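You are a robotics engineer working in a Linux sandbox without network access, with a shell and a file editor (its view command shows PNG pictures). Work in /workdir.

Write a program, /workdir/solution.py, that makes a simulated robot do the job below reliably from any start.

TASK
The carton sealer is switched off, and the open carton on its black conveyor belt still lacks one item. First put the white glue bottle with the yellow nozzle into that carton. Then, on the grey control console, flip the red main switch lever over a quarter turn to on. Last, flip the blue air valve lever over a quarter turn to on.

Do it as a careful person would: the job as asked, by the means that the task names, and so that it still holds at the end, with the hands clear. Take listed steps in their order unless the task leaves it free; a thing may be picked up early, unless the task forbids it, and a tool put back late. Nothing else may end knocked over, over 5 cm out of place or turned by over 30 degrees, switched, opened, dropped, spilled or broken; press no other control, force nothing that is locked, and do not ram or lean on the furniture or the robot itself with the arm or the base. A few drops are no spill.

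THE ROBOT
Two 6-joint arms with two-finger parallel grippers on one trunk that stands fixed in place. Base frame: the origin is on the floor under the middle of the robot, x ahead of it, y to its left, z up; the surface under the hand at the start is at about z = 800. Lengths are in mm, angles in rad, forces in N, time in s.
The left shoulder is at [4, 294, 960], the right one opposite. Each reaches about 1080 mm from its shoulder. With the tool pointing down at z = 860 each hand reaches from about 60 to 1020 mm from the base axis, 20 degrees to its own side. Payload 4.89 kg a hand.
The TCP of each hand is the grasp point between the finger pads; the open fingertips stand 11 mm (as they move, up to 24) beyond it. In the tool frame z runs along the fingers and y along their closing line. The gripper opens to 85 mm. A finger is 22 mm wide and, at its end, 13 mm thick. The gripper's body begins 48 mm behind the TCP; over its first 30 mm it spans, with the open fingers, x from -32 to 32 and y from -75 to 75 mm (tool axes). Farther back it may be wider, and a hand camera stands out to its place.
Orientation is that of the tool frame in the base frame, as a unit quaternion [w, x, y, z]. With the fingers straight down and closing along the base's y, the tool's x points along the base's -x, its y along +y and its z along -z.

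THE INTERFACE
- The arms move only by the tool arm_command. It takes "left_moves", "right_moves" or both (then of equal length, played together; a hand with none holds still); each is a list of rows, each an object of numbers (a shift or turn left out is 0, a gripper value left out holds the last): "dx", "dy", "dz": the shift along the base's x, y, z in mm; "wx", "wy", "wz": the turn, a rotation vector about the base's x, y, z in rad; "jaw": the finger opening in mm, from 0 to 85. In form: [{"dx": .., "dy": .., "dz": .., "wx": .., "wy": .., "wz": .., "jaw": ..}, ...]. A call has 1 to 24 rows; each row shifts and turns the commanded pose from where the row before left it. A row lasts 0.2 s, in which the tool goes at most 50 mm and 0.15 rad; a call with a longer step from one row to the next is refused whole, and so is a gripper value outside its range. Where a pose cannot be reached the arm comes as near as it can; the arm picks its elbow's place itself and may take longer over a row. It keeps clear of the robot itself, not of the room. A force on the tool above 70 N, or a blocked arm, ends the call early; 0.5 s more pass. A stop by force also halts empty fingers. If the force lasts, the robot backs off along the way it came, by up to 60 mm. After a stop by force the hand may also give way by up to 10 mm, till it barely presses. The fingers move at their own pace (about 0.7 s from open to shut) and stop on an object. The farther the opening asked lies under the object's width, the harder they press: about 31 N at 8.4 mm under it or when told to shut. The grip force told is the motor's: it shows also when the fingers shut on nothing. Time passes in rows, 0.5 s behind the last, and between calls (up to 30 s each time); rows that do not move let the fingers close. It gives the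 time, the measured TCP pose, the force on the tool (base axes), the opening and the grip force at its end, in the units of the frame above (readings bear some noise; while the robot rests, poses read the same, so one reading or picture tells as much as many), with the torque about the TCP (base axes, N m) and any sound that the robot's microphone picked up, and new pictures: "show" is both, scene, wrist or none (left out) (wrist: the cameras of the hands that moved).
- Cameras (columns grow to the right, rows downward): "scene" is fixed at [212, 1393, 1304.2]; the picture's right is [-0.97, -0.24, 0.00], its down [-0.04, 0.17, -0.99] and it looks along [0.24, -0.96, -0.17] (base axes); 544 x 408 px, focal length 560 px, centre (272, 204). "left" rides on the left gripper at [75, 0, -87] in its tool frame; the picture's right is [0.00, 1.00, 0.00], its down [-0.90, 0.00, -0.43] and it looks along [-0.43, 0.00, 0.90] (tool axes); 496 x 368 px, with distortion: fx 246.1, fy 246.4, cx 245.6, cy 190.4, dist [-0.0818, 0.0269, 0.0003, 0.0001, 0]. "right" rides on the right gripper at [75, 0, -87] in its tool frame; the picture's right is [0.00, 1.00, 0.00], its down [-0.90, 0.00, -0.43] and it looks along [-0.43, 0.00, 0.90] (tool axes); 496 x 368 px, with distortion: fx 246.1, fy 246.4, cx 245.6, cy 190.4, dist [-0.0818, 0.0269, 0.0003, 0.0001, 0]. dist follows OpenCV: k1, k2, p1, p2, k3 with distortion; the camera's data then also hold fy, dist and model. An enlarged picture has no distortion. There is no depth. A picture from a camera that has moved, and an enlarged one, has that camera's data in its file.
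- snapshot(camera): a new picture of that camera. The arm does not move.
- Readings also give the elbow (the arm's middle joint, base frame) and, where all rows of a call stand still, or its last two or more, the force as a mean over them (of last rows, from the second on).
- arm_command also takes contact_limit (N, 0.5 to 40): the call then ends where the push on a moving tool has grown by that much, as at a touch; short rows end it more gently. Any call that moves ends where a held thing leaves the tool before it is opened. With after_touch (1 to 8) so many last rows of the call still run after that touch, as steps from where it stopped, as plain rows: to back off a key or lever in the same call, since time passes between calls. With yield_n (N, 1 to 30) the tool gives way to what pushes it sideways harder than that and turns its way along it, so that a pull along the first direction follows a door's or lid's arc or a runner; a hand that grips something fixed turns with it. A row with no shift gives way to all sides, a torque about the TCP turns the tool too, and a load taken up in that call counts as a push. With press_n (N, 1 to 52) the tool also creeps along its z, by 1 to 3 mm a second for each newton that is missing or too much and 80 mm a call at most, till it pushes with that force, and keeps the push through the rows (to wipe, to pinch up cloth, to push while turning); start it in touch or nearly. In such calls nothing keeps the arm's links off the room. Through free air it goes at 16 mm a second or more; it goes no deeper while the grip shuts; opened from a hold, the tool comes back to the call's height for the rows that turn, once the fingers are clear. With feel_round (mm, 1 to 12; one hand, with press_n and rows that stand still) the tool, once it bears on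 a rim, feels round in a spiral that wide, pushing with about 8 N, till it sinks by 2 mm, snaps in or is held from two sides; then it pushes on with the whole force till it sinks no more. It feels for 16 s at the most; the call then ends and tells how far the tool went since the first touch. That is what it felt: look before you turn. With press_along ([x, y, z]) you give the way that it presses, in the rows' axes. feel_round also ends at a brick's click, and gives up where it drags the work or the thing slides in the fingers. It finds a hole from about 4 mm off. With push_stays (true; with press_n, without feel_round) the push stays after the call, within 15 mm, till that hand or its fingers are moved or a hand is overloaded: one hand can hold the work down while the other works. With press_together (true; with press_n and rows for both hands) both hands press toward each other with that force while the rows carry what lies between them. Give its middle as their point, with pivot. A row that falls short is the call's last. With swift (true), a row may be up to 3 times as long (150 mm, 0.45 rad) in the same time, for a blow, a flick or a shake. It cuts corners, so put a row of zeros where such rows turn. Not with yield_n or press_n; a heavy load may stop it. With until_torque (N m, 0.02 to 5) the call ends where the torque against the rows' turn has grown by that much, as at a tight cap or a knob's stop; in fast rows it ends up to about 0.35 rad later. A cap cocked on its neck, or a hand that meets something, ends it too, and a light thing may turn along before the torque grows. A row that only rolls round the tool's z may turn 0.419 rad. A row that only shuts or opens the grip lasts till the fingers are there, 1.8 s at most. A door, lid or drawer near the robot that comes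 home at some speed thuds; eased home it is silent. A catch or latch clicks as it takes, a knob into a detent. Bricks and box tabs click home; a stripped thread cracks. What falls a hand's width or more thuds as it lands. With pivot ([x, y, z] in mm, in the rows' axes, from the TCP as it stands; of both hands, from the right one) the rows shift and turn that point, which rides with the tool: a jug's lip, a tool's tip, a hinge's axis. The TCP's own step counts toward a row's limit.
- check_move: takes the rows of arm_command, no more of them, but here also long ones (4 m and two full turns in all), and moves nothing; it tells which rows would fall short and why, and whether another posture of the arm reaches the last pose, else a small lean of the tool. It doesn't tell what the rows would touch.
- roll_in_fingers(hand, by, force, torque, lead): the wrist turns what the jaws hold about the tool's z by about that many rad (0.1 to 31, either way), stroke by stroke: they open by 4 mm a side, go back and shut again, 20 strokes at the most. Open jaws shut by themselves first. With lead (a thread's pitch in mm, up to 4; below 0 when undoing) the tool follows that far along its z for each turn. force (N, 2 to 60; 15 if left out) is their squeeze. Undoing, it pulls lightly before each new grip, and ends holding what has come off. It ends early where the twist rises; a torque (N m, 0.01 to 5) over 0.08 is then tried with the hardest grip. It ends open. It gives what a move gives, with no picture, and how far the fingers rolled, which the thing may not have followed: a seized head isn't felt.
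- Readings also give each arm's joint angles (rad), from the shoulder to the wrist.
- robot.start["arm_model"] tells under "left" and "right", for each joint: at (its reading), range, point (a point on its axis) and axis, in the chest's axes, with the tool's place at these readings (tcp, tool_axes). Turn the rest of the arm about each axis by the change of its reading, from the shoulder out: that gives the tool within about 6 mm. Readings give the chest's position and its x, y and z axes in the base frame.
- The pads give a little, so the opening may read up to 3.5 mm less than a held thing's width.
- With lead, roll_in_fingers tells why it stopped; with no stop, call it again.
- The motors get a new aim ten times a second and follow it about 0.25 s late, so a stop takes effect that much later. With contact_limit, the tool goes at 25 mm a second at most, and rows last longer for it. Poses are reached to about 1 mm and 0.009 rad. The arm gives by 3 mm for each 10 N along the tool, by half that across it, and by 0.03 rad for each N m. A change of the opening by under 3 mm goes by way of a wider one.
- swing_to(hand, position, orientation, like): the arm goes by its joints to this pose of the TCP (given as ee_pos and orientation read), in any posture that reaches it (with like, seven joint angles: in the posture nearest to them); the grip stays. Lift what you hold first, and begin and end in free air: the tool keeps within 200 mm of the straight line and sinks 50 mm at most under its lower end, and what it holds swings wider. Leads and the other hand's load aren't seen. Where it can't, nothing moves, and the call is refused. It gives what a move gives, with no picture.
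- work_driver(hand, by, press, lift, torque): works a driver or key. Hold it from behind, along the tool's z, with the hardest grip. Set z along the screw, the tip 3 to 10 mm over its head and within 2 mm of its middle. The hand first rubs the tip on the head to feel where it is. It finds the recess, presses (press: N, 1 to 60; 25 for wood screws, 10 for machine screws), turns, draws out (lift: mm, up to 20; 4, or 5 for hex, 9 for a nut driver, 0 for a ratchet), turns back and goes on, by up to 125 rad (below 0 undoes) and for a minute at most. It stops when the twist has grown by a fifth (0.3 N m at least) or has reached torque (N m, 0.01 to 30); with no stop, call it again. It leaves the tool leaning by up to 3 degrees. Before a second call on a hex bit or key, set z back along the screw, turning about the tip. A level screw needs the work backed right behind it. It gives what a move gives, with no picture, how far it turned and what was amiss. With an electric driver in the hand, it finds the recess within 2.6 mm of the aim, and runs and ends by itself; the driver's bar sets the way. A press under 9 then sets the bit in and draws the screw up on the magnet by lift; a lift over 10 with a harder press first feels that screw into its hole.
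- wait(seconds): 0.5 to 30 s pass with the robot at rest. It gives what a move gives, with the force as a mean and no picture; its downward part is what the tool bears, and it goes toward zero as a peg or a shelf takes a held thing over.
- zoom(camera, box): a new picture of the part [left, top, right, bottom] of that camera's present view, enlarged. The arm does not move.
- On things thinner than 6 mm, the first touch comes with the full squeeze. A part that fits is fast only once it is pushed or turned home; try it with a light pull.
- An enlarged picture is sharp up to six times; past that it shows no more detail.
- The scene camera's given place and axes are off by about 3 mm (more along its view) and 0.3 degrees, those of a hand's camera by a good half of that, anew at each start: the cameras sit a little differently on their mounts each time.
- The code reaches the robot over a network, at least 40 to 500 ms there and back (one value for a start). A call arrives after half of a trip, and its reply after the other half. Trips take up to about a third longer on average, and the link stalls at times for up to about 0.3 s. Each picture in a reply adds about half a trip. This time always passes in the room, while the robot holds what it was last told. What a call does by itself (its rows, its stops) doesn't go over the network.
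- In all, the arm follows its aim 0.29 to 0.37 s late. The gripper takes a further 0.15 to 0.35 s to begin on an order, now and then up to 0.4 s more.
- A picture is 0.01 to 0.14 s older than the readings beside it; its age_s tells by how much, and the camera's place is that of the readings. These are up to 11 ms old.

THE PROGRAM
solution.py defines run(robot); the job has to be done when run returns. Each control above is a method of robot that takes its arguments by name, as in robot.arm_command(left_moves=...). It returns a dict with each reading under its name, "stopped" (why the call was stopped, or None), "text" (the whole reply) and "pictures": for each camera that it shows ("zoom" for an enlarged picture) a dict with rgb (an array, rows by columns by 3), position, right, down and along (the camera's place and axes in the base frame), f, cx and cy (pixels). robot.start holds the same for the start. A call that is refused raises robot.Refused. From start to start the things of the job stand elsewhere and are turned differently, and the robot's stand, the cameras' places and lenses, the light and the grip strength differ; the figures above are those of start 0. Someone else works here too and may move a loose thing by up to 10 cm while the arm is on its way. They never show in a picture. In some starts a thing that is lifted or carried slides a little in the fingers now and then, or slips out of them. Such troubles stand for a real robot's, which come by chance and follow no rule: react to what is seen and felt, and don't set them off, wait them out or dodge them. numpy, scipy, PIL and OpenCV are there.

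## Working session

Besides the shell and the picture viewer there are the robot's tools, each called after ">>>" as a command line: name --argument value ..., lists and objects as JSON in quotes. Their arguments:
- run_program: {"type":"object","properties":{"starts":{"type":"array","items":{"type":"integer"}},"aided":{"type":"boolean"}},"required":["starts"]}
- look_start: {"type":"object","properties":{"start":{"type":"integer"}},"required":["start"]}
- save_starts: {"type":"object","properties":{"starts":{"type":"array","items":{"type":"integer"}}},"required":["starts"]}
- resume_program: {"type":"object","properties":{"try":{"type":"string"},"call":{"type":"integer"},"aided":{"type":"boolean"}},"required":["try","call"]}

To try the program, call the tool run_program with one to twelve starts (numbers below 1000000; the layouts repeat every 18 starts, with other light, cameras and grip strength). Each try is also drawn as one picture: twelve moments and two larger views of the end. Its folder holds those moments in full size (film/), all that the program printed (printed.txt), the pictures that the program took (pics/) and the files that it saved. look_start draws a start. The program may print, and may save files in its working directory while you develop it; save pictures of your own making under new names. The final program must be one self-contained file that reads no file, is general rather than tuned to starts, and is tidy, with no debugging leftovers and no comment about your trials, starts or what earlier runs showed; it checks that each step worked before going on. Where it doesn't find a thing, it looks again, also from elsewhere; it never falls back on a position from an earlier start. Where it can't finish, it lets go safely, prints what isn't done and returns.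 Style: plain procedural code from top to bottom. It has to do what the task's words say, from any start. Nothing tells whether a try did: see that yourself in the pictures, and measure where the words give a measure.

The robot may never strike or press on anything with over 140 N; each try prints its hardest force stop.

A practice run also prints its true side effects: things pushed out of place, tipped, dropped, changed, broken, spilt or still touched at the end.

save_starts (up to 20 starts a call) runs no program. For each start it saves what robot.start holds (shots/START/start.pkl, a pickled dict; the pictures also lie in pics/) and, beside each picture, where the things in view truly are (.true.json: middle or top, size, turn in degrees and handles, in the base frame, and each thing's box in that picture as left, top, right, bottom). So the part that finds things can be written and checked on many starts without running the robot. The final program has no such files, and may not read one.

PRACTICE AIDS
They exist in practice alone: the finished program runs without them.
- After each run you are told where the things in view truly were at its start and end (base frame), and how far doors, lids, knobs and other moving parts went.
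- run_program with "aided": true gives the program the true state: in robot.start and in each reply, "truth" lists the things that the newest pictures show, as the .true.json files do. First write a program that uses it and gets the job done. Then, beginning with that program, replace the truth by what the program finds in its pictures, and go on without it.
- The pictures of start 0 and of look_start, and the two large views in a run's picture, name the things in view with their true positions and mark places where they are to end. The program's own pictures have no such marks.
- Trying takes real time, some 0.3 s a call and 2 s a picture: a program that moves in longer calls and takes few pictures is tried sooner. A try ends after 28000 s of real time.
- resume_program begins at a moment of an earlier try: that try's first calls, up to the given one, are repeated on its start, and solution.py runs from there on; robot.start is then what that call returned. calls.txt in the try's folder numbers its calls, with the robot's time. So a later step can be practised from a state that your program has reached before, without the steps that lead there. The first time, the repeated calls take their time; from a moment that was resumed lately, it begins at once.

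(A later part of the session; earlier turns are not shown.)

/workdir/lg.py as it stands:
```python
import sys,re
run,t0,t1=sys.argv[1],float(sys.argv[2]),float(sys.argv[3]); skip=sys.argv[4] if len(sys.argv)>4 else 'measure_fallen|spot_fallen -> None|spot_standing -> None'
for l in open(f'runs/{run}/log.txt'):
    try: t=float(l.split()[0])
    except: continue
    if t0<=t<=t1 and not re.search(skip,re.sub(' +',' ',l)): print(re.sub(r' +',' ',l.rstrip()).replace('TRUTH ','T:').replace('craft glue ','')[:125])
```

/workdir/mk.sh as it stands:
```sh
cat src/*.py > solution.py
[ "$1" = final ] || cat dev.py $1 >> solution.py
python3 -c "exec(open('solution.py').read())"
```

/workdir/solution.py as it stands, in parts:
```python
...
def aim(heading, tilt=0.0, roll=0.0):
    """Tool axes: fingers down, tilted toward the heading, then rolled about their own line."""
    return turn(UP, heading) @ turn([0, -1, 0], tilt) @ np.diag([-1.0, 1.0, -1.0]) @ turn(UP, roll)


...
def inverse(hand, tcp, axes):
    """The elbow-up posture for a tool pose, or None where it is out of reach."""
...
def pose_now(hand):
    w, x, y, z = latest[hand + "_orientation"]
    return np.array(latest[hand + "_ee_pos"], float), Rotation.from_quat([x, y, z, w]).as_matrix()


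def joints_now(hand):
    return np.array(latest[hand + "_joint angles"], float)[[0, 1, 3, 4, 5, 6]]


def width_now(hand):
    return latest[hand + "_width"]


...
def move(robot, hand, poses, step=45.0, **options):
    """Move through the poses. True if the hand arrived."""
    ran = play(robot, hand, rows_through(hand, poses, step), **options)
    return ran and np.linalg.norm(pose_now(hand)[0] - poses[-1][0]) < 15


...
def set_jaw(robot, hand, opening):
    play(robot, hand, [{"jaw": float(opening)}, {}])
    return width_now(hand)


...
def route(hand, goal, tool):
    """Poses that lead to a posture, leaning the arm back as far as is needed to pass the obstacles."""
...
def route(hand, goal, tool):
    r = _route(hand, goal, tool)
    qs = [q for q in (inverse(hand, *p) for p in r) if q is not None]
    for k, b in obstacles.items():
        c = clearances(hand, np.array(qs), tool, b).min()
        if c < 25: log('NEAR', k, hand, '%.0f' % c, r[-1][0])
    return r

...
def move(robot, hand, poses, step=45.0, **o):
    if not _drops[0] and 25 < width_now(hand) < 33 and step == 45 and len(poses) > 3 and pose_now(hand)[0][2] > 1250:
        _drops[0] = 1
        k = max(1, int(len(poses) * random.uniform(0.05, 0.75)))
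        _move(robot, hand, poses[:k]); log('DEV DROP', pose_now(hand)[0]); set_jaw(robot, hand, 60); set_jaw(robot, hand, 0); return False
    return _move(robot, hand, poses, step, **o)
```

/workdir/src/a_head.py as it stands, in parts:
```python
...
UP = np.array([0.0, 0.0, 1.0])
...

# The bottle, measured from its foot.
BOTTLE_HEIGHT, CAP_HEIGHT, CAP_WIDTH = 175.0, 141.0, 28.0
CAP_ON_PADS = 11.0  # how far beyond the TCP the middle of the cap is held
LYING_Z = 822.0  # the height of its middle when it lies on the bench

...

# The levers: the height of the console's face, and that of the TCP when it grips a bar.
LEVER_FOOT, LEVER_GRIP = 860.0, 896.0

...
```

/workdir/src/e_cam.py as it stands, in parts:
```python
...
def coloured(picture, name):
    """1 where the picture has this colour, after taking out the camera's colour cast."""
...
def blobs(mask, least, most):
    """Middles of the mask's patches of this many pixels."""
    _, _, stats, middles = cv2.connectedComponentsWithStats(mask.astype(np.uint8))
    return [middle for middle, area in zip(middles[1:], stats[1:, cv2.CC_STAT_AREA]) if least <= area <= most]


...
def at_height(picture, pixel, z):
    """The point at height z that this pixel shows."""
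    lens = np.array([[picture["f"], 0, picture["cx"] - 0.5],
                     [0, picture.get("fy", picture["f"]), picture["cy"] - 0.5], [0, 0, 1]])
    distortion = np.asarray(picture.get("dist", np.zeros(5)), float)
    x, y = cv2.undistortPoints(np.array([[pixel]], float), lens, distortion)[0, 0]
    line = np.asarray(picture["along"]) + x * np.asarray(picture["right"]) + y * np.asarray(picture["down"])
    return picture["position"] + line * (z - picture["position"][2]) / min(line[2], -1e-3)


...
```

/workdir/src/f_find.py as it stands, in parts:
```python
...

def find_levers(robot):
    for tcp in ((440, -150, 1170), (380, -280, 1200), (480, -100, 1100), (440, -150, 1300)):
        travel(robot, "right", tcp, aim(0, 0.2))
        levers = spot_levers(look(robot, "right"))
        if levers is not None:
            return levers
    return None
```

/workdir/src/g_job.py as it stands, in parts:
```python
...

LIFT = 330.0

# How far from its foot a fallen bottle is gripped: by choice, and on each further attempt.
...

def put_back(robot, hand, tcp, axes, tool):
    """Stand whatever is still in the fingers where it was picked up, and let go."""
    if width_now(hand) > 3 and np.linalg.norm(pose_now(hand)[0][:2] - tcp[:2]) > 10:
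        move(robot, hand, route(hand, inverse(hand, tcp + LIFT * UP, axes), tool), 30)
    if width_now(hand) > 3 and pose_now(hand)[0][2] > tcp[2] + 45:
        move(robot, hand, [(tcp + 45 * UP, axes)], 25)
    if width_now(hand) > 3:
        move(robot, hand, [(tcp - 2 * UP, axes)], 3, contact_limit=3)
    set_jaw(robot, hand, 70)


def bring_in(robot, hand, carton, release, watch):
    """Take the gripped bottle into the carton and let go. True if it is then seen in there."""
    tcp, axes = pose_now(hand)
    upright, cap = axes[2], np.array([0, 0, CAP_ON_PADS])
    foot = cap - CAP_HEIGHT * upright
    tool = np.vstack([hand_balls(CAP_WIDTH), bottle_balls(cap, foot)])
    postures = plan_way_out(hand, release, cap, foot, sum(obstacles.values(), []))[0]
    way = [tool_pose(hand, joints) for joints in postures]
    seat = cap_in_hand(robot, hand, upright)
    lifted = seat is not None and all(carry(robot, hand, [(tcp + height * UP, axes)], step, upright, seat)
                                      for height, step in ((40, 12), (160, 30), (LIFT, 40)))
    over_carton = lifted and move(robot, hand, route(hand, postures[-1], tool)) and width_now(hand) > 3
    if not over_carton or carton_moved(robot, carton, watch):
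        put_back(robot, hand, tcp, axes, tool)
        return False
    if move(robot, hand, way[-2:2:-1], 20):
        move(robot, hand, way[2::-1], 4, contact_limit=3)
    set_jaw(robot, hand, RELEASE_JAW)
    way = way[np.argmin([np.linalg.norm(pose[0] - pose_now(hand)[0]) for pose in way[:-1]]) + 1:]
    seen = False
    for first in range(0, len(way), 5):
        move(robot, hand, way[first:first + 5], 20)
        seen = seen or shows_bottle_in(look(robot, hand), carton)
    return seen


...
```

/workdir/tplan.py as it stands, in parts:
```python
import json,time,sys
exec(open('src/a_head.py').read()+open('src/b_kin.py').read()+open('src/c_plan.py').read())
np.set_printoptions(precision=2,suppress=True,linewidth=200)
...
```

>>> run_program --starts '[52,55,56,57,58,60]' --aided true

```text
start 52: the program ran to its end; ended at 1166 s after 397 calls; force stops 0; side effects: glue was dropped, not set down; picture: runs/025_start52/film.png
truly, at the start (base frame, mm): craft glue bottle middle [250.0, 217.0, 887.0], turned 140.0 degrees; main switch middle [590.0, -70.0, 872.0], turned to 0.0 degrees (shut 0.0, open 90.0); air valve middle [590.0, -150.0, 872.0], turned to 0.0 degrees (shut 0.0, open 90.0)
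truly, at the end (base frame, mm): craft glue bottle middle [631.0, 9.0, 821.0], turned -92.0 degrees; open carton top [903.0, -81.0, 814.0], turned 64.0 degrees; main switch middle [590.0, -70.0, 872.0], turned to 0.0 degrees (shut 0.0, open 90.0); air valve middle [590.0, -150.0, 872.0], turned to 0.0 degrees (shut 0.0, open 90.0)
truly, parts that move: main switch turns from 0 (shut) to 90 (open) degrees: 0 at the start, 0 to 0 on the way, 0 at the end; air valve turns from 0 (shut) to 90 (open) degrees: 0 at the start, 0 to 0 on the way, 0 at the end; reset button slides from 0 (shut) to 5 (open) mm: -0 at the start, -0 to -0 on the way, -0 at the end; stop button slides from 0 (shut) to 5 (open) mm: -0 at the start, -0 to -0 on the way, -0 at the end; jog button slides from 0 (shut) to 5 (open) mm: -0 at the start, -0 to -0 on the way, -0 at the end; start button slides from 0 (shut) to 5 (open) mm: -0 at the start, -0 to -0 on the way, -0 at the end; arm button slides from 0 (shut) to 5 (open) mm: -0 at the start, -0 to -0 on the way, -0 at the end; speed dial turns from 0 (shut) to 90 (open) degrees: 45 at the start, 45 to 45 on the way, 45 at the end
Not done: the glue bottle is not in the carton; the main switch is not on; the air valve is not on.

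start 55: the program ran to its end; ended at 417 s after 156 calls; force stops 0; side effects: none; picture: runs/025_start55/film.png
truly, at the start (base frame, mm): craft glue bottle middle [388.0, 417.0, 887.0], turned 3.0 degrees; main switch middle [590.0, -120.0, 872.0], turned to 0.0 degrees (shut 0.0, open 90.0); air valve middle [590.0, -200.0, 872.0], turned to 0.0 degrees (shut 0.0, open 90.0); reset button middle [505.0, -225.0, 866.0], slid to -0.0 (shut 0.0, open 5.0); stop button middle [505.0, -170.0, 866.0], slid to -0.0 (shut 0.0, open 5.0); jog button middle [505.0, -280.0, 866.0], slid to -0.0 (shut 0.0, open 5.0); start button middle [505.0, -115.0, 866.0], slid to -0.0 (shut 0.0, open 5.0); arm button middle [505.0, -335.0, 866.0], slid to -0.0 (shut 0.0, open 5.0); speed dial middle [590.0, -275.0, 872.0], turned to 45.0 degrees (shut 0.0, open 90.0); counter zero button middle [505.0, -390.0, 866.0], slid to -0.0 (shut 0.0, open 5.0); back flap of the open carton middle [826.0, -98.0, 1120.0], turned to -3.0 degrees (shut 90.0, open 0.0)
truly, at the end (base frame, mm): craft glue bottle middle [902.0, -189.0, 901.0], turned 125.0 degrees; main switch middle [590.0, -120.0, 872.0], turned to 90.0 degrees (shut 0.0, open 90.0); air valve middle [590.0, -200.0, 872.0], turned to 90.0 degrees (shut 0.0, open 90.0)
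truly, parts that move: main switch turns from 0 (shut) to 90 (open) degrees: 0 at the start, 0 to 90 on the way, 90 at the end; air valve turns from 0 (shut) to 90 (open) degrees: 0 at the start, 0 to 90 on the way, 90 at the end; reset button slides from 0 (shut) to 5 (open) mm: -0 at the start, -0 to -0 on the way, -0 at the end; stop button slides from 0 (shut) to 5 (open) mm: -0 at the start, -0 to -0 on the way, -0 at the end; jog button slides from 0 (shut) to 5 (open) mm: -0 at the start, -0 to -0 on the way, -0 at the end; start button slides from 0 (shut) to 5 (open) mm: -0 at the start, -0 to -0 on the way, -0 at the end; arm button slides from 0 (shut) to 5 (open) mm: -0 at the start, -0 to -0 on the way, -0 at the end; speed dial turns from 0 (shut) to 90 (open) degrees: 45 at the start, 45 to 45 on the way, 45 at the end
Done.

start 56: the program ran to its end; ended at 341 s after 152 calls; force stops 0; side effects: none; picture: runs/025_start56/film.png
truly, at the start (base frame, mm): craft glue bottle middle [301.0, 348.0, 887.0], turned -165.0 degrees; main switch middle [640.0, -120.0, 872.0], turned to 0.0 degrees (shut 0.0, open 90.0); air valve middle [640.0, -200.0, 872.0], turned to 0.0 degrees (shut 0.0, open 90.0); trailing flap of the open carton middle [760.0, 113.0, 1115.0], turned to 3.0 degrees (shut 90.0, open 0.0)
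truly, at the end (base frame, mm): craft glue bottle middle [805.0, 125.0, 901.0], turned 162.0 degrees; open carton top [933.0, 81.0, 814.0], turned -11.0 degrees; main switch middle [640.0, -120.0, 872.0], turned to 90.0 degrees (shut 0.0, open 90.0); air valve middle [640.0, -200.0, 872.0], turned to 90.0 degrees (shut 0.0, open 90.0)
truly, parts that move: main switch turns from 0 (shut) to 90 (open) degrees: 0 at the start, 0 to 90 on the way, 90 at the end; air valve turns from 0 (shut) to 90 (open) degrees: 0 at the start, 0 to 90 on the way, 90 at the end; trailing flap of the open carton turns from 90 (shut) to 0 (open) degrees: 3 at the start, 3 to 3 on the way, 3 at the end; stop button slides from 0 (shut) to 5 (open) mm: -0 at the start, -0 to -0 on the way, -0 at the end; start button slides from 0 (shut) to 5 (open) mm: -0 at the start, -0 to -0 on the way, -0 at the end; reset button slides from 0 (shut) to 5 (open) mm: -0 at the start, -0 to -0 on the way, -0 at the end; jog button slides from 0 (shut) to 5 (open) mm: -0 at the start, -0 to -0 on the way, -0 at the end; arm button slides from 0 (shut) to 5 (open) mm: -0 at the start, -0 to -0 on the way, -0 at the end
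Done.

start 57: the program ran to its end; ended at 371 s after 172 calls; force stops 0; side effects: none; picture: runs/025_start57/film.png
truly, at the start (base frame, mm): craft glue bottle middle [430.0, 96.0, 887.0], turned 10.0 degrees; main switch middle [640.0, -70.0, 872.0], turned to 0.0 degrees (shut 0.0, open 90.0); air valve middle [640.0, -150.0, 872.0], turned to 0.0 degrees (shut 0.0, open 90.0)
truly, at the end (base frame, mm): craft glue bottle middle [927.0, 194.0, 901.0], turned 60.0 degrees; open carton top [968.0, 151.0, 814.0], turned 76.0 degrees; main switch middle [640.0, -70.0, 872.0], turned to 90.0 degrees (shut 0.0, open 90.0); air valve middle [640.0, -150.0, 872.0], turned to 90.0 degrees (shut 0.0, open 90.0)
truly, parts that move: main switch turns from 0 (shut) to 90 (open) degrees: 0 at the start, 0 to 90 on the way, 90 at the end; air valve turns from 0 (shut) to 90 (open) degrees: 0 at the start, 0 to 90 on the way, 90 at the end; reset button slides from 0 (shut) to 5 (open) mm: -0 at the start, -0 to -0 on the way, -0 at the end; stop button slides from 0 (shut) to 5 (open) mm: -0 at the start, -0 to -0 on the way, -0 at the end; jog button slides from 0 (shut) to 5 (open) mm: -0 at the start, -0 to -0 on the way, -0 at the end; start button slides from 0 (shut) to 5 (open) mm: -0 at the start, -0 to -0 on the way, -0 at the end; arm button slides from 0 (shut) to 5 (open) mm: -0 at the start, -0 to -0 on the way, -0 at the end; speed dial turns from 0 (shut) to 90 (open) degrees: 45 at the start, 45 to 45 on the way, 45 at the end
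Done.

start 58: the program ran to its end; ended at 374 s after 152 calls; force stops 0; side effects: bulb tipped; bulb was pushed out of place; picture: runs/025_start58/film.png
truly, at the start (base frame, mm): craft glue bottle middle [377.0, 535.0, 887.0], turned 54.0 degrees; main switch middle [640.0, -20.0, 872.0], turned to 0.0 degrees (shut 0.0, open 90.0); air valve middle [640.0, -100.0, 872.0], turned to 0.0 degrees (shut 0.0, open 90.0); stop button middle [555.0, -70.0, 866.0], slid to -0.0 (shut 0.0, open 5.0); reset button middle [555.0, -125.0, 866.0], slid to -0.0 (shut 0.0, open 5.0); light bulb box middle [555.0, 301.0, 859.0], turned -82.0 degrees; start button middle [555.0, -15.0, 866.0], slid to -0.0 (shut 0.0, open 5.0); jog button middle [555.0, -180.0, 866.0], slid to -0.0 (shut 0.0, open 5.0); box of wood screws middle [560.0, 171.0, 826.0], turned -87.0 degrees; arm button middle [555.0, -235.0, 866.0], slid to -0.0 (shut 0.0, open 5.0)
truly, at the end (base frame, mm): craft glue bottle middle [950.0, 23.0, 901.0], turned -137.0 degrees; open carton top [999.0, 3.0, 814.0], turned -174.0 degrees; main switch middle [640.0, -20.0, 872.0], turned to 90.0 degrees (shut 0.0, open 90.0); air valve middle [640.0, -100.0, 872.0], turned to 90.0 degrees (shut 0.0, open 90.0)
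truly, parts that move: main switch turns from 0 (shut) to 90 (open) degrees: 0 at the start, 0 to 90 on the way, 90 at the end; air valve turns from 0 (shut) to 90 (open) degrees: 0 at the start, 0 to 90 on the way, 90 at the end; stop button slides from 0 (shut) to 5 (open) mm: -0 at the start, -0 to -0 on the way, -0 at the end; reset button slides from 0 (shut) to 5 (open) mm: -0 at the start, -0 to -0 on the way, -0 at the end; start button slides from 0 (shut) to 5 (open) mm: -0 at the start, -0 to -0 on the way, -0 at the end; jog button slides from 0 (shut) to 5 (open) mm: -0 at the start, -0 to -0 on the way, -0 at the end; arm button slides from 0 (shut) to 5 (open) mm: -0 at the start, -0 to -0 on the way, -0 at the end; counter zero button slides from 0 (shut) to 5 (open) mm: -0 at the start, -0 to -0 on the way, -0 at the end
Done.

start 60: the program ran to its end; ended at 370 s after 151 calls; force stops 0; side effects: none; picture: runs/025_start60/film.png
truly, at the start (base frame, mm): craft glue bottle middle [315.0, 476.0, 887.0], turned -141.0 degrees; main switch middle [640.0, -20.0, 872.0], turned to 0.0 degrees (shut 0.0, open 90.0); air valve middle [640.0, -100.0, 872.0], turned to 0.0 degrees (shut 0.0, open 90.0); jog button middle [555.0, -180.0, 866.0], slid to -0.0 (shut 0.0, open 5.0); reset button middle [555.0, -125.0, 866.0], slid to -0.0 (shut 0.0, open 5.0); arm button middle [555.0, -235.0, 866.0], slid to -0.0 (shut 0.0, open 5.0); stop button middle [555.0, -70.0, 866.0], slid to -0.0 (shut 0.0, open 5.0); counter zero button middle [555.0, -290.0, 866.0], slid to -0.0 (shut 0.0, open 5.0); speed dial middle [640.0, -175.0, 872.0], turned to 45.0 degrees (shut 0.0, open 90.0); front emergency stop middle [565.0, -355.0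, 886.0], slid to 0.0 (shut 0.0, open 8.0); start button middle [555.0, -15.0, 866.0], slid to -0.0 (shut 0.0, open 5.0)
truly, at the end (base frame, mm): craft glue bottle middle [849.0, 361.0, 901.0], turned -54.0 degrees; open carton top [914.0, 294.0, 814.0], turned -72.0 degrees; main switch middle [640.0, -20.0, 872.0], turned to 90.0 degrees (shut 0.0, open 90.0); air valve middle [640.0, -100.0, 872.0], turned to 90.0 degrees (shut 0.0, open 90.0)
truly, parts that move: main switch turns from 0 (shut) to 90 (open) degrees: 0 at the start, 0 to 90 on the way, 90 at the end; air valve turns from 0 (shut) to 90 (open) degrees: 0 at the start, 0 to 90 on the way, 90 at the end; jog button slides from 0 (shut) to 5 (open) mm: -0 at the start, -0 to -0 on the way, -0 at the end; reset button slides from 0 (shut) to 5 (open) mm: -0 at the start, -0 to -0 on the way, -0 at the end; arm button slides from 0 (shut) to 5 (open) mm: -0 at the start, -0 to -0 on the way, -0 at the end; stop button slides from 0 (shut) to 5 (open) mm: -0 at the start, -0 to -0 on the way, -0 at the end; counter zero button slides from 0 (shut) to 5 (open) mm: -0 at the start, -0 to -0 on the way, -0 at the end; speed dial turns from 0 (shut) to 90 (open) degrees: 45 at the start, 45 to 45 on the way, 45 at the end
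Done.
```

```bash
cd /workdir && python3 lg.py 025_start52 185 1200 'measure_fallen|spot_standing|NEWPOS|spot_fallen -> None|lever|cap_in_hand|carton|find_bottle' | head -50; echo; python3 lg.py 025_start58 55 200 'measure_fallen|spot_standing|spot_fallen -> None|lever|cap_in_hand|carton|find_bottle'
```

```text
 188.1 spot_fallen -> [682.29 12.57 836.97 0.03 0.04 0.33] (8.9s)
 206.6 confirm_fallen -> None (2.5s)
 212.9 spot_fallen -> [685.32 3.22 824.89 -0.01 0.06 -0.01] (8.5s)
 229.2 confirm_fallen -> None (2.0s)
 235.2 spot_fallen -> [690.99 1.26 825.01 -0.02 0.15 0.06] (11.3s)
 254.8 confirm_fallen -> None (2.3s)
 260.2 spot_fallen -> [706.27 4.31 816.64 0.01 -0. 0.1 ] (10.1s)
 279.0 confirm_fallen -> None (3.1s)
 287.4 spot_fallen -> [693.5 2.7 827.42 0.1 0.03 -0.09] (7.8s)
 307.6 confirm_fallen -> None (3.9s)
 334.9 shows_bottle_in -> False
 347.9 spot_fallen -> [696.1 6.79 829.1 0.01 -0.03 0.09] (7.2s)
 365.7 confirm_fallen -> None (2.3s)
 371.1 spot_fallen -> [684.98 7.33 829.39 0.04 0.06 0.35] (10.0s)
 390.4 confirm_fallen -> None (2.6s)
 396.8 spot_fallen -> [689.78 2.53 820.87 0.05 0.11 0.2 ] (8.4s)
 412.6 confirm_fallen -> None (2.1s)
 418.5 spot_fallen -> [688.86 3.07 834.45 -0.01 -0.05 -0.02] (9.6s)
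 435.8 confirm_fallen -> [682.71 5.27 826.58 -0.04 0.03 3.06] (2.4s)
 448.2 STOP stopped in row 14 (left hand): the force on the tool changed by as muc [577.8, 9.6, 870.5] [398.5, -400.5, 1399.0
 451.0 grip_fallen -> None
 451.0 lay_along_strip -> False
 461.5 spot_fallen -> [694.91 7.99 829.3 0.01 -0.05 0.09] (7.8s)
 479.8 confirm_fallen -> None (2.1s)
 484.8 spot_fallen -> [682.66 9.88 832.67 0.05 0.06 0.35] (8.3s)
 502.4 confirm_fallen -> None (2.1s)
 508.3 spot_fallen -> [690.8 2.32 818.56 0.05 0.08 0.15] (7.7s)
 523.7 confirm_fallen -> None (2.0s)
 529.5 spot_fallen -> [686.94 2.54 831.14 -0.01 0.18 -0.09] (9.9s)
 547.4 confirm_fallen -> None (2.2s)
 552.9 spot_fallen -> [704.63 5. 817.33 0.01 -0.02 0.14] (7.0s)
 568.8 confirm_fallen -> None (1.7s)
 575.7 spot_fallen -> [693.88 1.37 826.32 0.11 0.03 -0.06] (6.7s)
 594.5 confirm_fallen -> None (2.3s)
 619.2 shows_bottle_in -> False
 632.5 spot_fallen -> [700.55 2.4 823.08 0.11 0.03 -0.16] (6.7s)
 650.7 confirm_fallen -> None (2.3s)
 655.9 spot_fallen -> [683.95 7.3 830.43 0.03 0.06 0.4 ] (8.4s)
 673.4 confirm_fallen -> None (3.6s)
 680.8 spot_fallen -> [690.88 2.23 820.07 0.03 0.07 0.18] (9.4s)
 697.7 confirm_fallen -> None (2.3s)
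 704.0 spot_fallen -> [689.04 3.05 825.45 0.02 0.08 -0.17] (9.0s)
 721.3 confirm_fallen -> None (2.5s)
 727.3 spot_fallen -> [704.45 5.56 817.44 0.02 0.01 0.03] (8.8s)
 745.0 confirm_fallen -> None (2.6s)
 752.9 spot_fallen -> [682.27 7.31 832.6 -0.02 -0.03 0.44] (7.9s)
 773.3 confirm_fallen -> None (2.2s)
 799.8 shows_bottle_in -> False
 812.9 spot_fallen -> [698.91 4.95 824.5 6.28 -0.05 0.2 ] (7.4s)
 831.0 confirm_fallen -> None (2.2s)

 60.3 NEWPOS box of wood screws [655. 311. 826.]
 60.3 NEWPOS packing slip [560. 825. 800.]
 67.3 width left 29.7 z 952.0
 67.3 T:bottle in hand [-21.46 0.84 60.56]
 67.3 grip_cap -> True
 79.1 DEV DROP [ 659.3 493. 1411.9]
 81.0 HEARD thud
 81.0 width left 59.7 z 1411.7
 81.0 T:bottle [ 912. 418. 834. -167. 90.]
 83.0 width left 0.0 z 1411.7
 83.0 T:bottle [ 895. 414. 827. -167. 90.]
 85.2 width left 70.4 z 1411.7
 85.2 put_back -> None
 85.2 bring_in -> False
 98.8 spot_fallen -> [900.97 361.7 830.97 4.92 0.04 -0.05] (6.8s)
 110.6 NEWPOS light bulb box [618. 408. 860.]
 110.6 NEWPOS box of wood screws [655. 171. 826.]
 110.6 NEWPOS light bulb box [554. 402. 859.]
 115.0 NEWPOS ink pad [750. 811. 808.]
 115.0 confirm_fallen -> [901.73 363.96 832.27 4.91 0.02 0.08] (2.3s)
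 119.5 width left 85.1 z 1033.4
 138.3 width left 64.9 z 829.3
 138.3 T:bottle [ 892. 414. 827. -169. 90.]
 138.3 grip_fallen -> (0.02,3.14)
 140.8 T:bottle [ 892. 414. 1035. -169. 90.]
 146.6 T:bottle [ 396. -6. 1060. -179. 91.]
 147.7 T:bottle [ 387. -15. 1041. -180. 91.]
 149.9 T:bottle [ 388. -17. 880. -180. 91.]
 154.2 STOP stopped in row 16 (left hand): the force on the tool changed by as muc [388.3, 4.7, 823.9] [399.9, -399.4, 1400.8
 154.2 T:bottle [388. -15. 821. 179. 92.]
 155.9 width left 85.0 z 824.0
 158.2 lay_along_strip -> True
 169.1 spot_fallen -> [385.5 -64.89 824.27 4.71 -0.02 0.21] (7.5s)
 188.9 confirm_fallen -> [387.51 -64.07 820.56 4.69 0.01 0.14] (2.2s)
```

```bash
cd /workdir && sed -i '/latest.pop("heard", None)/d' src/d_move.py && bash mk.sh final && awk 'length>120{print FILENAME": "FNR": "length": "$0}' src/*.py; python3 -m pyflakes solution.py 2>&1 | head; python3 - <<'E'
import ast,re
s=open('/workdir/solution.py').read()
t=ast.parse(s)
names=[n.name for n in t.body if isinstance(n,ast.FunctionDef)]
for n in t.body:
    if isinstance(n,ast.Assign):
        names+=[x.id for x in ast.walk(n.targets[0]) if isinstance(x,ast.Name)]
print([n for n in names if len(re.findall(r'\b'+n+r'\b',s))<2]); print(len(s.splitlines()))
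E
```

```text
src/f_find.py: 134: 125:     guesses = [at_height(pictures[-1], pixel, z + 5) - 5 * UP for pixel in blobs(coloured(pictures[-1], "yellow"), 40, 9000)]
src/f_find.py: 239: 125:     pairs = [(min(red_score, blue_score), red, blue) for red, red_score in found["red"] for blue, blue_score in found["blue"]
src/g_job.py: 227: 121:         if move(robot, "right", [(grip, aim(heading))], 8, contact_limit=8) and abs(set_jaw(robot, "right", 0) - 12) < 5:
python3.13: No module named pyflakes
['BOTTLE_HEIGHT']
998
```

```bash
cd /workdir && python3 - <<'E'
def sub(f,*pairs):
    s=open(f).read()
    for a,b in pairs:
        assert s.count(a)==1,(f,a)
        s=s.replace(a,b)
    open(f,'w').write(s)
sub('src/a_head.py',("BOTTLE_HEIGHT, CAP_HEIGHT, CAP_WIDTH = 175.0, 141.0, 28.0","CAP_HEIGHT, CAP_WIDTH = 141.0, 28.0"),
 ("# The bottle, measured from its foot.","# The bottle. Its cap's height is that of the cap's middle over the foot."),
 ("# the height of its middle when it lies on the bench","# the height of the bottle's middle when it lies on the bench"))
sub('src/e_cam.py',('''    return picture["position"] + line * (z - picture["position"][2]) / min(line[2], -1e-3)''',
'''    line[2] = min(line[2], -1e-3)
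    return picture["position"] + line * (z - picture["position"][2]) / line[2]'''))
sub('src/f_find.py',('''    guesses = [at_height(pictures[-1], pixel, z + 5) - 5 * UP for pixel in blobs(coloured(pictures[-1], "yellow"), 40, 9000)]
''','''    patches = blobs(coloured(pictures[-1], "yellow"), 40, 9000)
    guesses = [at_height(pictures[-1], pixel, z + 5) - 5 * UP for pixel in patches]
'''),('''    pairs = [(min(red_score, blue_score), red, blue) for red, red_score in found["red"] for blue, blue_score in found["blue"]
''','''    pairs = [(min(red_score, blue_score), red, blue)
             for red, red_score in found["red"] for blue, blue_score in found["blue"]
'''),('''def find_levers(robot):
''','''def find_levers(robot):
    """The poses of the two levers by colour, or None."""
'''))
sub('src/g_job.py',('''        if move(robot, "right", [(grip, aim(heading))], 8, contact_limit=8) and abs(set_jaw(robot, "right", 0) - 12) < 5:
''','''        astride = move(robot, "right", [(grip, aim(heading))], 8, contact_limit=8)
        if astride and abs(set_jaw(robot, "right", 0) - BAR_WIDTH) < 5:
'''),('''def put_back(robot, hand, tcp, axes, tool):
    """Stand whatever is still in the fingers where it was picked up, and let go."""
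    if width_now(hand) > 3 and np.linalg.norm(pose_now(hand)[0][:2] - tcp[:2]) > 10:
        move(robot, hand, route(hand, inverse(hand, tcp + LIFT * UP, axes), tool), 30)
''','''def put_back(robot, hand, tcp, axes):
    """From above the pose where it was picked up, stand whatever is still in the fingers there, and let go."""
'''),('''    over_carton = lifted and''','''    over_bench = joints_now(hand)
    over_carton = lifted and'''),('''        put_back(robot, hand, tcp, axes, tool)
''','''        if lifted and width_now(hand) > 3:
            move(robot, hand, route(hand, over_bench, tool), 30)
        put_back(robot, hand, tcp, axes)
'''),("LIFT = 330.0\n","LIFT = 330.0  # how high the bottle is lifted before it is taken across\n"))
sub('src/a_head.py',('''# The levers: the height of the console's face, and that of the TCP when it grips a bar.
LEVER_FOOT, LEVER_GRIP = 860.0, 896.0''','''# The levers: the height of the console's face, that of the TCP when it grips a bar, and a bar's width.
LEVER_FOOT, LEVER_GRIP, BAR_WIDTH = 860.0, 896.0, 12.0'''))
E
bash mk.sh final && awk 'length>120' solution.py; grep -nE "open\(|pickle|truth|print|start [0-9]|trial" solution.py; md5sum solution.py; tail -22 solution.py
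```

```text
1004:    print("Not done: " + "; ".join(undone) + "." if undone else "Done.")
cecf1dbf85ed9f6b5d9f1100d5cd79c2  solution.py
    return False


def run(robot):
    note(robot.start)
    obstacles.clear()
    undone = ["the glue bottle is not in the carton", "the main switch is not on", "the air valve is not on"]
    levers = find_levers(robot)
    if levers is not None:
        corner = levers["red"][:2] + GUARD_CORNER
        obstacles["guard"] = [([corner[0] + 500, corner[1] - 500, 1300], np.eye(3), [500, 500, 700])]
        if pack_bottle(robot, levers["red"][:2] + BARE_BENCH):
            undone.pop(0)
            park(robot, "left")
            for colour in ("red", "blue"):
                if not turn_on(robot, colour, levers[colour]):
                    break
                undone.pop(0)
    for hand in SIDE:
        rise_to(robot, hand, 1120)
        park(robot, hand)
    print("Not done: " + "; ".join(undone) + "." if undone else "Done.")
```

>>> run_program --starts '[108,109,110,111,112,113,114,115,116]'

```text
start 108: the program ran to its end; ended at 181 s after 80 calls; force stops 0; side effects: none; picture: runs/026_start108/film.png
truly, at the start (base frame, mm): craft glue bottle middle [429.0, 354.0, 887.0], turned 78.0 degrees; main switch middle [590.0, -70.0, 872.0], turned to 0.0 degrees (shut 0.0, open 90.0); air valve middle [590.0, -150.0, 872.0], turned to 0.0 degrees (shut 0.0, open 90.0); jog button middle [505.0, -230.0, 866.0], slid to -0.0 (shut 0.0, open 5.0); reset button middle [505.0, -175.0, 866.0], slid to -0.0 (shut 0.0, open 5.0); arm button middle [505.0, -285.0, 866.0], slid to -0.0 (shut 0.0, open 5.0); stop button middle [505.0, -120.0, 866.0], slid to -0.0 (shut 0.0, open 5.0); counter zero button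 middle [505.0, -340.0, 866.0], slid to -0.0 (shut 0.0, open 5.0); speed dial middle [590.0, -225.0, 872.0], turned to 45.0 degrees (shut 0.0, open 90.0); front emergency stop middle [515.0, -405.0, 886.0], slid to 0.0 (shut 0.0, open 8.0); start button middle [505.0, -65.0, 866.0], slid to -0.0 (shut 0.0, open 5.0)
truly, at the end (base frame, mm): craft glue bottle middle [852.0, 240.0, 901.0], turned 66.0 degrees; open carton top [906.0, 157.0, 814.0], turned 130.0 degrees; main switch middle [590.0, -70.0, 872.0], turned to 90.0 degrees (shut 0.0, open 90.0); air valve middle [590.0, -150.0, 872.0], turned to 90.0 degrees (shut 0.0, open 90.0)
truly, parts that move: main switch turns from 0 (shut) to 90 (open) degrees: 0 at the start, 0 to 90 on the way, 90 at the end; air valve turns from 0 (shut) to 90 (open) degrees: 0 at the start, 0 to 90 on the way, 90 at the end; jog button slides from 0 (shut) to 5 (open) mm: -0 at the start, -0 to -0 on the way, -0 at the end; reset button slides from 0 (shut) to 5 (open) mm: -0 at the start, -0 to -0 on the way, -0 at the end; arm button slides from 0 (shut) to 5 (open) mm: -0 at the start, -0 to -0 on the way, -0 at the end; stop button slides from 0 (shut) to 5 (open) mm: -0 at the start, -0 to -0 on the way, -0 at the end; counter zero button slides from 0 (shut) to 5 (open) mm: -0 at the start, -0 to -0 on the way, -0 at the end; speed dial turns from 0 (shut) to 90 (open) degrees: 45 at the start, 45 to 45 on the way, 45 at the end
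Done.

start 109: the program ran to its end; ended at 224 s after 100 calls; force stops 0; side effects: none; picture: runs/026_start109/film.png
truly, at the start (base frame, mm): craft glue bottle middle [388.0, 417.0, 887.0], turned 3.0 degrees; main switch middle [590.0, -120.0, 872.0], turned to 0.0 degrees (shut 0.0, open 90.0); air valve middle [590.0, -200.0, 872.0], turned to 0.0 degrees (shut 0.0, open 90.0); reset button middle [505.0, -225.0, 866.0], slid to -0.0 (shut 0.0, open 5.0); stop button middle [505.0, -170.0, 866.0], slid to -0.0 (shut 0.0, open 5.0); jog button middle [505.0, -280.0, 866.0], slid to -0.0 (shut 0.0, open 5.0); start button middle [505.0, -115.0, 866.0], slid to -0.0 (shut 0.0, open 5.0); arm button middle [505.0, -335.0, 866.0], slid to -0.0 (shut 0.0, open 5.0); speed dial middle [590.0, -275.0, 872.0], turned to 45.0 degrees (shut 0.0, open 90.0)
truly, at the end (base frame, mm): craft glue bottle middle [909.0, -35.0, 901.0], turned -26.0 degrees; open carton top [946.0, -80.0, 814.0], turned 99.0 degrees; main switch middle [590.0, -120.0, 872.0], turned to 90.0 degrees (shut 0.0, open 90.0); air valve middle [590.0, -200.0, 872.0], turned to 90.0 degrees (shut 0.0, open 90.0)
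truly, parts that move: main switch turns from 0 (shut) to 90 (open) degrees: 0 at the start, 0 to 90 on the way, 90 at the end; air valve turns from 0 (shut) to 90 (open) degrees: 0 at the start, 0 to 90 on the way, 90 at the end; reset button slides from 0 (shut) to 5 (open) mm: -0 at the start, -0 to -0 on the way, -0 at the end; stop button slides from 0 (shut) to 5 (open) mm: -0 at the start, -0 to -0 on the way, -0 at the end; jog button slides from 0 (shut) to 5 (open) mm: -0 at the start, -0 to -0 on the way, -0 at the end; start button slides from 0 (shut) to 5 (open) mm: -0 at the start, -0 to -0 on the way, -0 at the end; arm button slides from 0 (shut) to 5 (open) mm: -0 at the start, -0 to -0 on the way, -0 at the end; speed dial turns from 0 (shut) to 90 (open) degrees: 45 at the start, 45 to 45 on the way, 45 at the end
Done.

start 110: the program ran to its end; ended at 154 s after 78 calls; force stops 0; side effects: none; picture: runs/026_start110/film.png
truly, at the start (base frame, mm): craft glue bottle middle [301.0, 348.0, 887.0], turned -165.0 degrees; main switch middle [640.0, -120.0, 872.0], turned to 0.0 degrees (shut 0.0, open 90.0); air valve middle [640.0, -200.0, 872.0], turned to 0.0 degrees (shut 0.0, open 90.0); trailing flap of the open carton middle [760.0, 112.0, 1115.0], turned to 3.0 degrees (shut 90.0, open 0.0); light bulb box middle [555.0, 179.0, 859.0], turned -82.0 degrees
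truly, at the end (base frame, mm): craft glue bottle middle [804.0, 131.0, 901.0], turned 121.0 degrees; open carton top [932.0, 80.0, 814.0], turned -11.0 degrees; main switch middle [640.0, -120.0, 872.0], turned to 90.0 degrees (shut 0.0, open 90.0); air valve middle [640.0, -200.0, 872.0], turned to 90.0 degrees (shut 0.0, open 90.0)
truly, parts that move: main switch turns from 0 (shut) to 90 (open) degrees: 0 at the start, 0 to 90 on the way, 90 at the end; air valve turns from 0 (shut) to 90 (open) degrees: 0 at the start, 0 to 90 on the way, 90 at the end; trailing flap of the open carton turns from 90 (shut) to 0 (open) degrees: 3 at the start, 3 to 3 on the way, 3 at the end; stop button slides from 0 (shut) to 5 (open) mm: -0 at the start, -0 to -0 on the way, -0 at the end; start button slides from 0 (shut) to 5 (open) mm: -0 at the start, -0 to -0 on the way, -0 at the end; reset button slides from 0 (shut) to 5 (open) mm: -0 at the start, -0 to -0 on the way, -0 at the end; jog button slides from 0 (shut) to 5 (open) mm: -0 at the start, -0 to -0 on the way, -0 at the end; arm button slides from 0 (shut) to 5 (open) mm: -0 at the start, -0 to -0 on the way, -0 at the end
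Done.

start 111: the program ran to its end; ended at 165 s after 79 calls; force stops 0; side effects: none; picture: runs/026_start111/film.png
truly, at the start (base frame, mm): craft glue bottle middle [430.0, 96.0, 887.0], turned 10.0 degrees; main switch middle [640.0, -70.0, 872.0], turned to 0.0 degrees (shut 0.0, open 90.0); air valve middle [640.0, -150.0, 872.0], turned to 0.0 degrees (shut 0.0, open 90.0)
truly, at the end (base frame, mm): craft glue bottle middle [925.0, 193.0, 901.0], turned 55.0 degrees; open carton top [968.0, 151.0, 814.0], turned 76.0 degrees; main switch middle [640.0, -70.0, 872.0], turned to 90.0 degrees (shut 0.0, open 90.0); air valve middle [640.0, -150.0, 872.0], turned to 90.0 degrees (shut 0.0, open 90.0)
truly, parts that move: main switch turns from 0 (shut) to 90 (open) degrees: 0 at the start, 0 to 90 on the way, 90 at the end; air valve turns from 0 (shut) to 90 (open) degrees: 0 at the start, 0 to 90 on the way, 90 at the end; reset button slides from 0 (shut) to 5 (open) mm: -0 at the start, -0 to -0 on the way, -0 at the end; stop button slides from 0 (shut) to 5 (open) mm: -0 at the start, -0 to -0 on the way, -0 at the end; jog button slides from 0 (shut) to 5 (open) mm: -0 at the start, -0 to -0 on the way, -0 at the end; start button slides from 0 (shut) to 5 (open) mm: -0 at the start, -0 to -0 on the way, -0 at the end; arm button slides from 0 (shut) to 5 (open) mm: -0 at the start, -0 to -0 on the way, -0 at the end; speed dial turns from 0 (shut) to 90 (open) degrees: 45 at the start, 45 to 45 on the way, 45 at the end
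Done.

start 112: the program ran to its end; ended at 672 s after 279 calls; force stops 0; side effects: none; picture: runs/026_start112/film.png
truly, at the start (base frame, mm): craft glue bottle middle [377.0, 535.0, 887.0], turned 54.0 degrees; main switch middle [640.0, -20.0, 872.0], turned to 0.0 degrees (shut 0.0, open 90.0); air valve middle [640.0, -100.0, 872.0], turned to 0.0 degrees (shut 0.0, open 90.0)
truly, at the end (base frame, mm): craft glue bottle middle [945.0, 27.0, 901.0], turned 42.0 degrees; open carton top [999.0, 3.0, 814.0], turned -174.0 degrees; main switch middle [640.0, -20.0, 872.0], turned to 90.0 degrees (shut 0.0, open 90.0); air valve middle [640.0, -100.0, 872.0], turned to 90.0 degrees (shut 0.0, open 90.0)
truly, parts that move: main switch turns from 0 (shut) to 90 (open) degrees: 0 at the start, 0 to 90 on the way, 90 at the end; air valve turns from 0 (shut) to 90 (open) degrees: 0 at the start, 0 to 90 on the way, 90 at the end; jog button slides from 0 (shut) to 5 (open) mm: -0 at the start, -0 to -0 on the way, -0 at the end; reset button slides from 0 (shut) to 5 (open) mm: -0 at the start, -0 to -0 on the way, -0 at the end; arm button slides from 0 (shut) to 5 (open) mm: -0 at the start, -0 to -0 on the way, -0 at the end; stop button slides from 0 (shut) to 5 (open) mm: -0 at the start, -0 to -0 on the way, -0 at the end; counter zero button slides from 0 (shut) to 5 (open) mm: -0 at the start, -0 to -0 on the way, -0 at the end; start button slides from 0 (shut) to 5 (open) mm: -0 at the start, -0 to -0 on the way, -0 at the end
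Done.

start 113: the program ran to its end; ended at 157 s after 78 calls; force stops 0; side effects: none; picture: runs/026_start113/film.png
truly, at the start (base frame, mm): craft glue bottle middle [381.0, 25.0, 887.0], turned -23.0 degrees; main switch middle [640.0, -20.0, 872.0], turned to 0.0 degrees (shut 0.0, open 90.0); air valve middle [640.0, -100.0, 872.0], turned to 0.0 degrees (shut 0.0, open 90.0); front flap of the open carton middle [801.0, 113.0, 1120.0], turned to -2.0 degrees (shut 90.0, open 0.0); light bulb box middle [523.0, 240.0, 859.0], turned -82.0 degrees; arm button middle [555.0, -235.0, 866.0], slid to -0.0 (shut 0.0, open 5.0); jog button middle [555.0, -180.0, 866.0], slid to -0.0 (shut 0.0, open 5.0); counter zero button middle [555.0, -290.0, 866.0], slid to -0.0 (shut 0.0, open 5.0); front emergency stop middle [565.0, -355.0, 886.0], slid to 0.0 (shut 0.0, open 8.0); reset button middle [555.0, -125.0, 866.0], slid to -0.0 (shut 0.0, open 5.0); stop button middle [555.0, -70.0, 866.0], slid to -0.0 (shut 0.0, open 5.0); light bulb box middle [528.0, 340.0, 859.0], turned -96.0 degrees; box of wood screws middle [528.0, 110.0, 826.0], turned -87.0 degrees; trailing flap of the open carton middle [832.0, 323.0, 1115.0], turned to 3.0 degrees (shut 90.0, open 0.0); speed dial middle [640.0, -175.0, 872.0], turned to 45.0 degrees (shut 0.0, open 90.0); start button middle [555.0, -15.0, 866.0], slid to -0.0 (shut 0.0, open 5.0)
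truly, at the end (base frame, mm): craft glue bottle middle [824.0, 253.0, 901.0], turned 8.0 degrees; open carton top [909.0, 166.0, 814.0], turned -64.0 degrees; main switch middle [640.0, -20.0, 872.0], turned to 90.0 degrees (shut 0.0, open 90.0); air valve middle [640.0, -100.0, 872.0], turned to 90.0 degrees (shut 0.0, open 90.0)
truly, parts that move: main switch turns from 0 (shut) to 90 (open) degrees: 0 at the start, 0 to 90 on the way, 90 at the end; air valve turns from 0 (shut) to 90 (open) degrees: 0 at the start, 0 to 90 on the way, 90 at the end; front flap of the open carton turns from 90 (shut) to 0 (open) degrees: -2 at the start, -2 to -2 on the way, -2 at the end; arm button slides from 0 (shut) to 5 (open) mm: -0 at the start, -0 to -0 on the way, -0 at the end; jog button slides from 0 (shut) to 5 (open) mm: -0 at the start, -0 to -0 on the way, -0 at the end; counter zero button slides from 0 (shut) to 5 (open) mm: -0 at the start, -0 to -0 on the way, -0 at the end; front emergency stop slides from 0 (shut) to 8 (open) mm: 0 at the start, 0 to 0 on the way, 0 at the end; reset button slides from 0 (shut) to 5 (open) mm: -0 at the start, -0 to -0 on the way, -0 at the end
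Done.

start 114: the program ran to its end; ended at 168 s after 80 calls; force stops 0; side effects: none; picture: runs/026_start114/film.png
truly, at the start (base frame, mm): craft glue bottle middle [315.0, 476.0, 887.0], turned -141.0 degrees; main switch middle [640.0, -20.0, 872.0], turned to 0.0 degrees (shut 0.0, open 90.0); air valve middle [640.0, -100.0, 872.0], turned to 0.0 degrees (shut 0.0, open 90.0)
truly, at the end (base frame, mm): craft glue bottle middle [810.0, 357.0, 901.0], turned 179.0 degrees; open carton top [913.0, 294.0, 814.0], turned -71.0 degrees; main switch middle [640.0, -20.0, 872.0], turned to 90.0 degrees (shut 0.0, open 90.0); air valve middle [640.0, -100.0, 872.0], turned to 90.0 degrees (shut 0.0, open 90.0)
truly, parts that move: main switch turns from 0 (shut) to 90 (open) degrees: 0 at the start, 0 to 90 on the way, 90 at the end; air valve turns from 0 (shut) to 90 (open) degrees: 0 at the start, 0 to 90 on the way, 90 at the end; reset button slides from 0 (shut) to 5 (open) mm: -0 at the start, -0 to -0 on the way, -0 at the end; jog button slides from 0 (shut) to 5 (open) mm: -0 at the start, -0 to -0 on the way, -0 at the end; stop button slides from 0 (shut) to 5 (open) mm: -0 at the start, -0 to -0 on the way, -0 at the end; arm button slides from 0 (shut) to 5 (open) mm: -0 at the start, -0 to -0 on the way, -0 at the end; start button slides from 0 (shut) to 5 (open) mm: -0 at the start, -0 to -0 on the way, -0 at the end; counter zero button slides from 0 (shut) to 5 (open) mm: -0 at the start, -0 to -0 on the way, -0 at the end
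Done.

start 115: the program ran to its end; ended at 186 s after 99 calls; force stops 0; side effects: none; picture: runs/026_start115/film.png
truly, at the start (base frame, mm): craft glue bottle middle [379.0, 3.0, 887.0], turned -87.0 degrees; main switch middle [590.0, -70.0, 872.0], turned to 0.0 degrees (shut 0.0, open 90.0); air valve middle [590.0, -150.0, 872.0], turned to 0.0 degrees (shut 0.0, open 90.0)
truly, at the end (base frame, mm): craft glue bottle middle [780.0, 47.0, 901.0], turned -107.0 degrees; open carton top [924.0, 22.0, 814.0], turned 3.0 degrees; main switch middle [590.0, -70.0, 872.0], turned to 90.0 degrees (shut 0.0, open 90.0); air valve middle [590.0, -150.0, 872.0], turned to 90.0 degrees (shut 0.0, open 90.0)
truly, parts that move: main switch turns from 0 (shut) to 90 (open) degrees: 0 at the start, 0 to 90 on the way, 90 at the end; air valve turns from 0 (shut) to 90 (open) degrees: 0 at the start, 0 to 90 on the way, 90 at the end; reset button slides from 0 (shut) to 5 (open) mm: -0 at the start, -0 to -0 on the way, -0 at the end; stop button slides from 0 (shut) to 5 (open) mm: -0 at the start, -0 to -0 on the way, -0 at the end; jog button slides from 0 (shut) to 5 (open) mm: -0 at the start, -0 to -0 on the way, -0 at the end; start button slides from 0 (shut) to 5 (open) mm: -0 at the start, -0 to -0 on the way, -0 at the end; arm button slides from 0 (shut) to 5 (open) mm: -0 at the start, -0 to -0 on the way, -0 at the end; speed dial turns from 0 (shut) to 90 (open) degrees: 45 at the start, 45 to 45 on the way, 45 at the end
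Done.

start 116: the program ran to its end; ended at 178 s after 78 calls; force stops 0; side effects: none; picture: runs/026_start116/film.png
truly, at the start (base frame, mm): craft glue bottle middle [386.0, 229.0, 887.0], turned 143.0 degrees; main switch middle [590.0, -70.0, 872.0], turned to 0.0 degrees (shut 0.0, open 90.0); air valve middle [590.0, -150.0, 872.0], turned to 0.0 degrees (shut 0.0, open 90.0); trailing flap of the open carton middle [753.0, -54.0, 1115.0], turned to 3.0 degrees (shut 90.0, open 0.0); reset button middle [505.0, -175.0, 866.0], slid to -0.0 (shut 0.0, open 5.0); stop button middle [505.0, -120.0, 866.0], slid to -0.0 (shut 0.0, open 5.0)
truly, at the end (base frame, mm): craft glue bottle middle [807.0, -14.0, 901.0], turned 102.0 degrees; open carton top [928.0, -56.0, 814.0], turned -1.0 degrees; main switch middle [590.0, -70.0, 872.0], turned to 90.0 degrees (shut 0.0, open 90.0); air valve middle [590.0, -150.0, 872.0], turned to 90.0 degrees (shut 0.0, open 90.0)
truly, parts that move: main switch turns from 0 (shut) to 90 (open) degrees: 0 at the start, 0 to 90 on the way, 90 at the end; air valve turns from 0 (shut) to 90 (open) degrees: 0 at the start, 0 to 90 on the way, 90 at the end; trailing flap of the open carton turns from 90 (shut) to 0 (open) degrees: 3 at the start, 3 to 3 on the way, 3 at the end; reset button slides from 0 (shut) to 5 (open) mm: -0 at the start, -0 to -0 on the way, -0 at the end; stop button slides from 0 (shut) to 5 (open) mm: -0 at the start, -0 to -0 on the way, -0 at the end; jog button slides from 0 (shut) to 5 (open) mm: -0 at the start, -0 to -0 on the way, -0 at the end; start button slides from 0 (shut) to 5 (open) mm: -0 at the start, -0 to -0 on the way, -0 at the end; arm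 button slides from 0 (shut) to 5 (open) mm: -0 at the start, -0 to -0 on the way, -0 at the end
Done.
```

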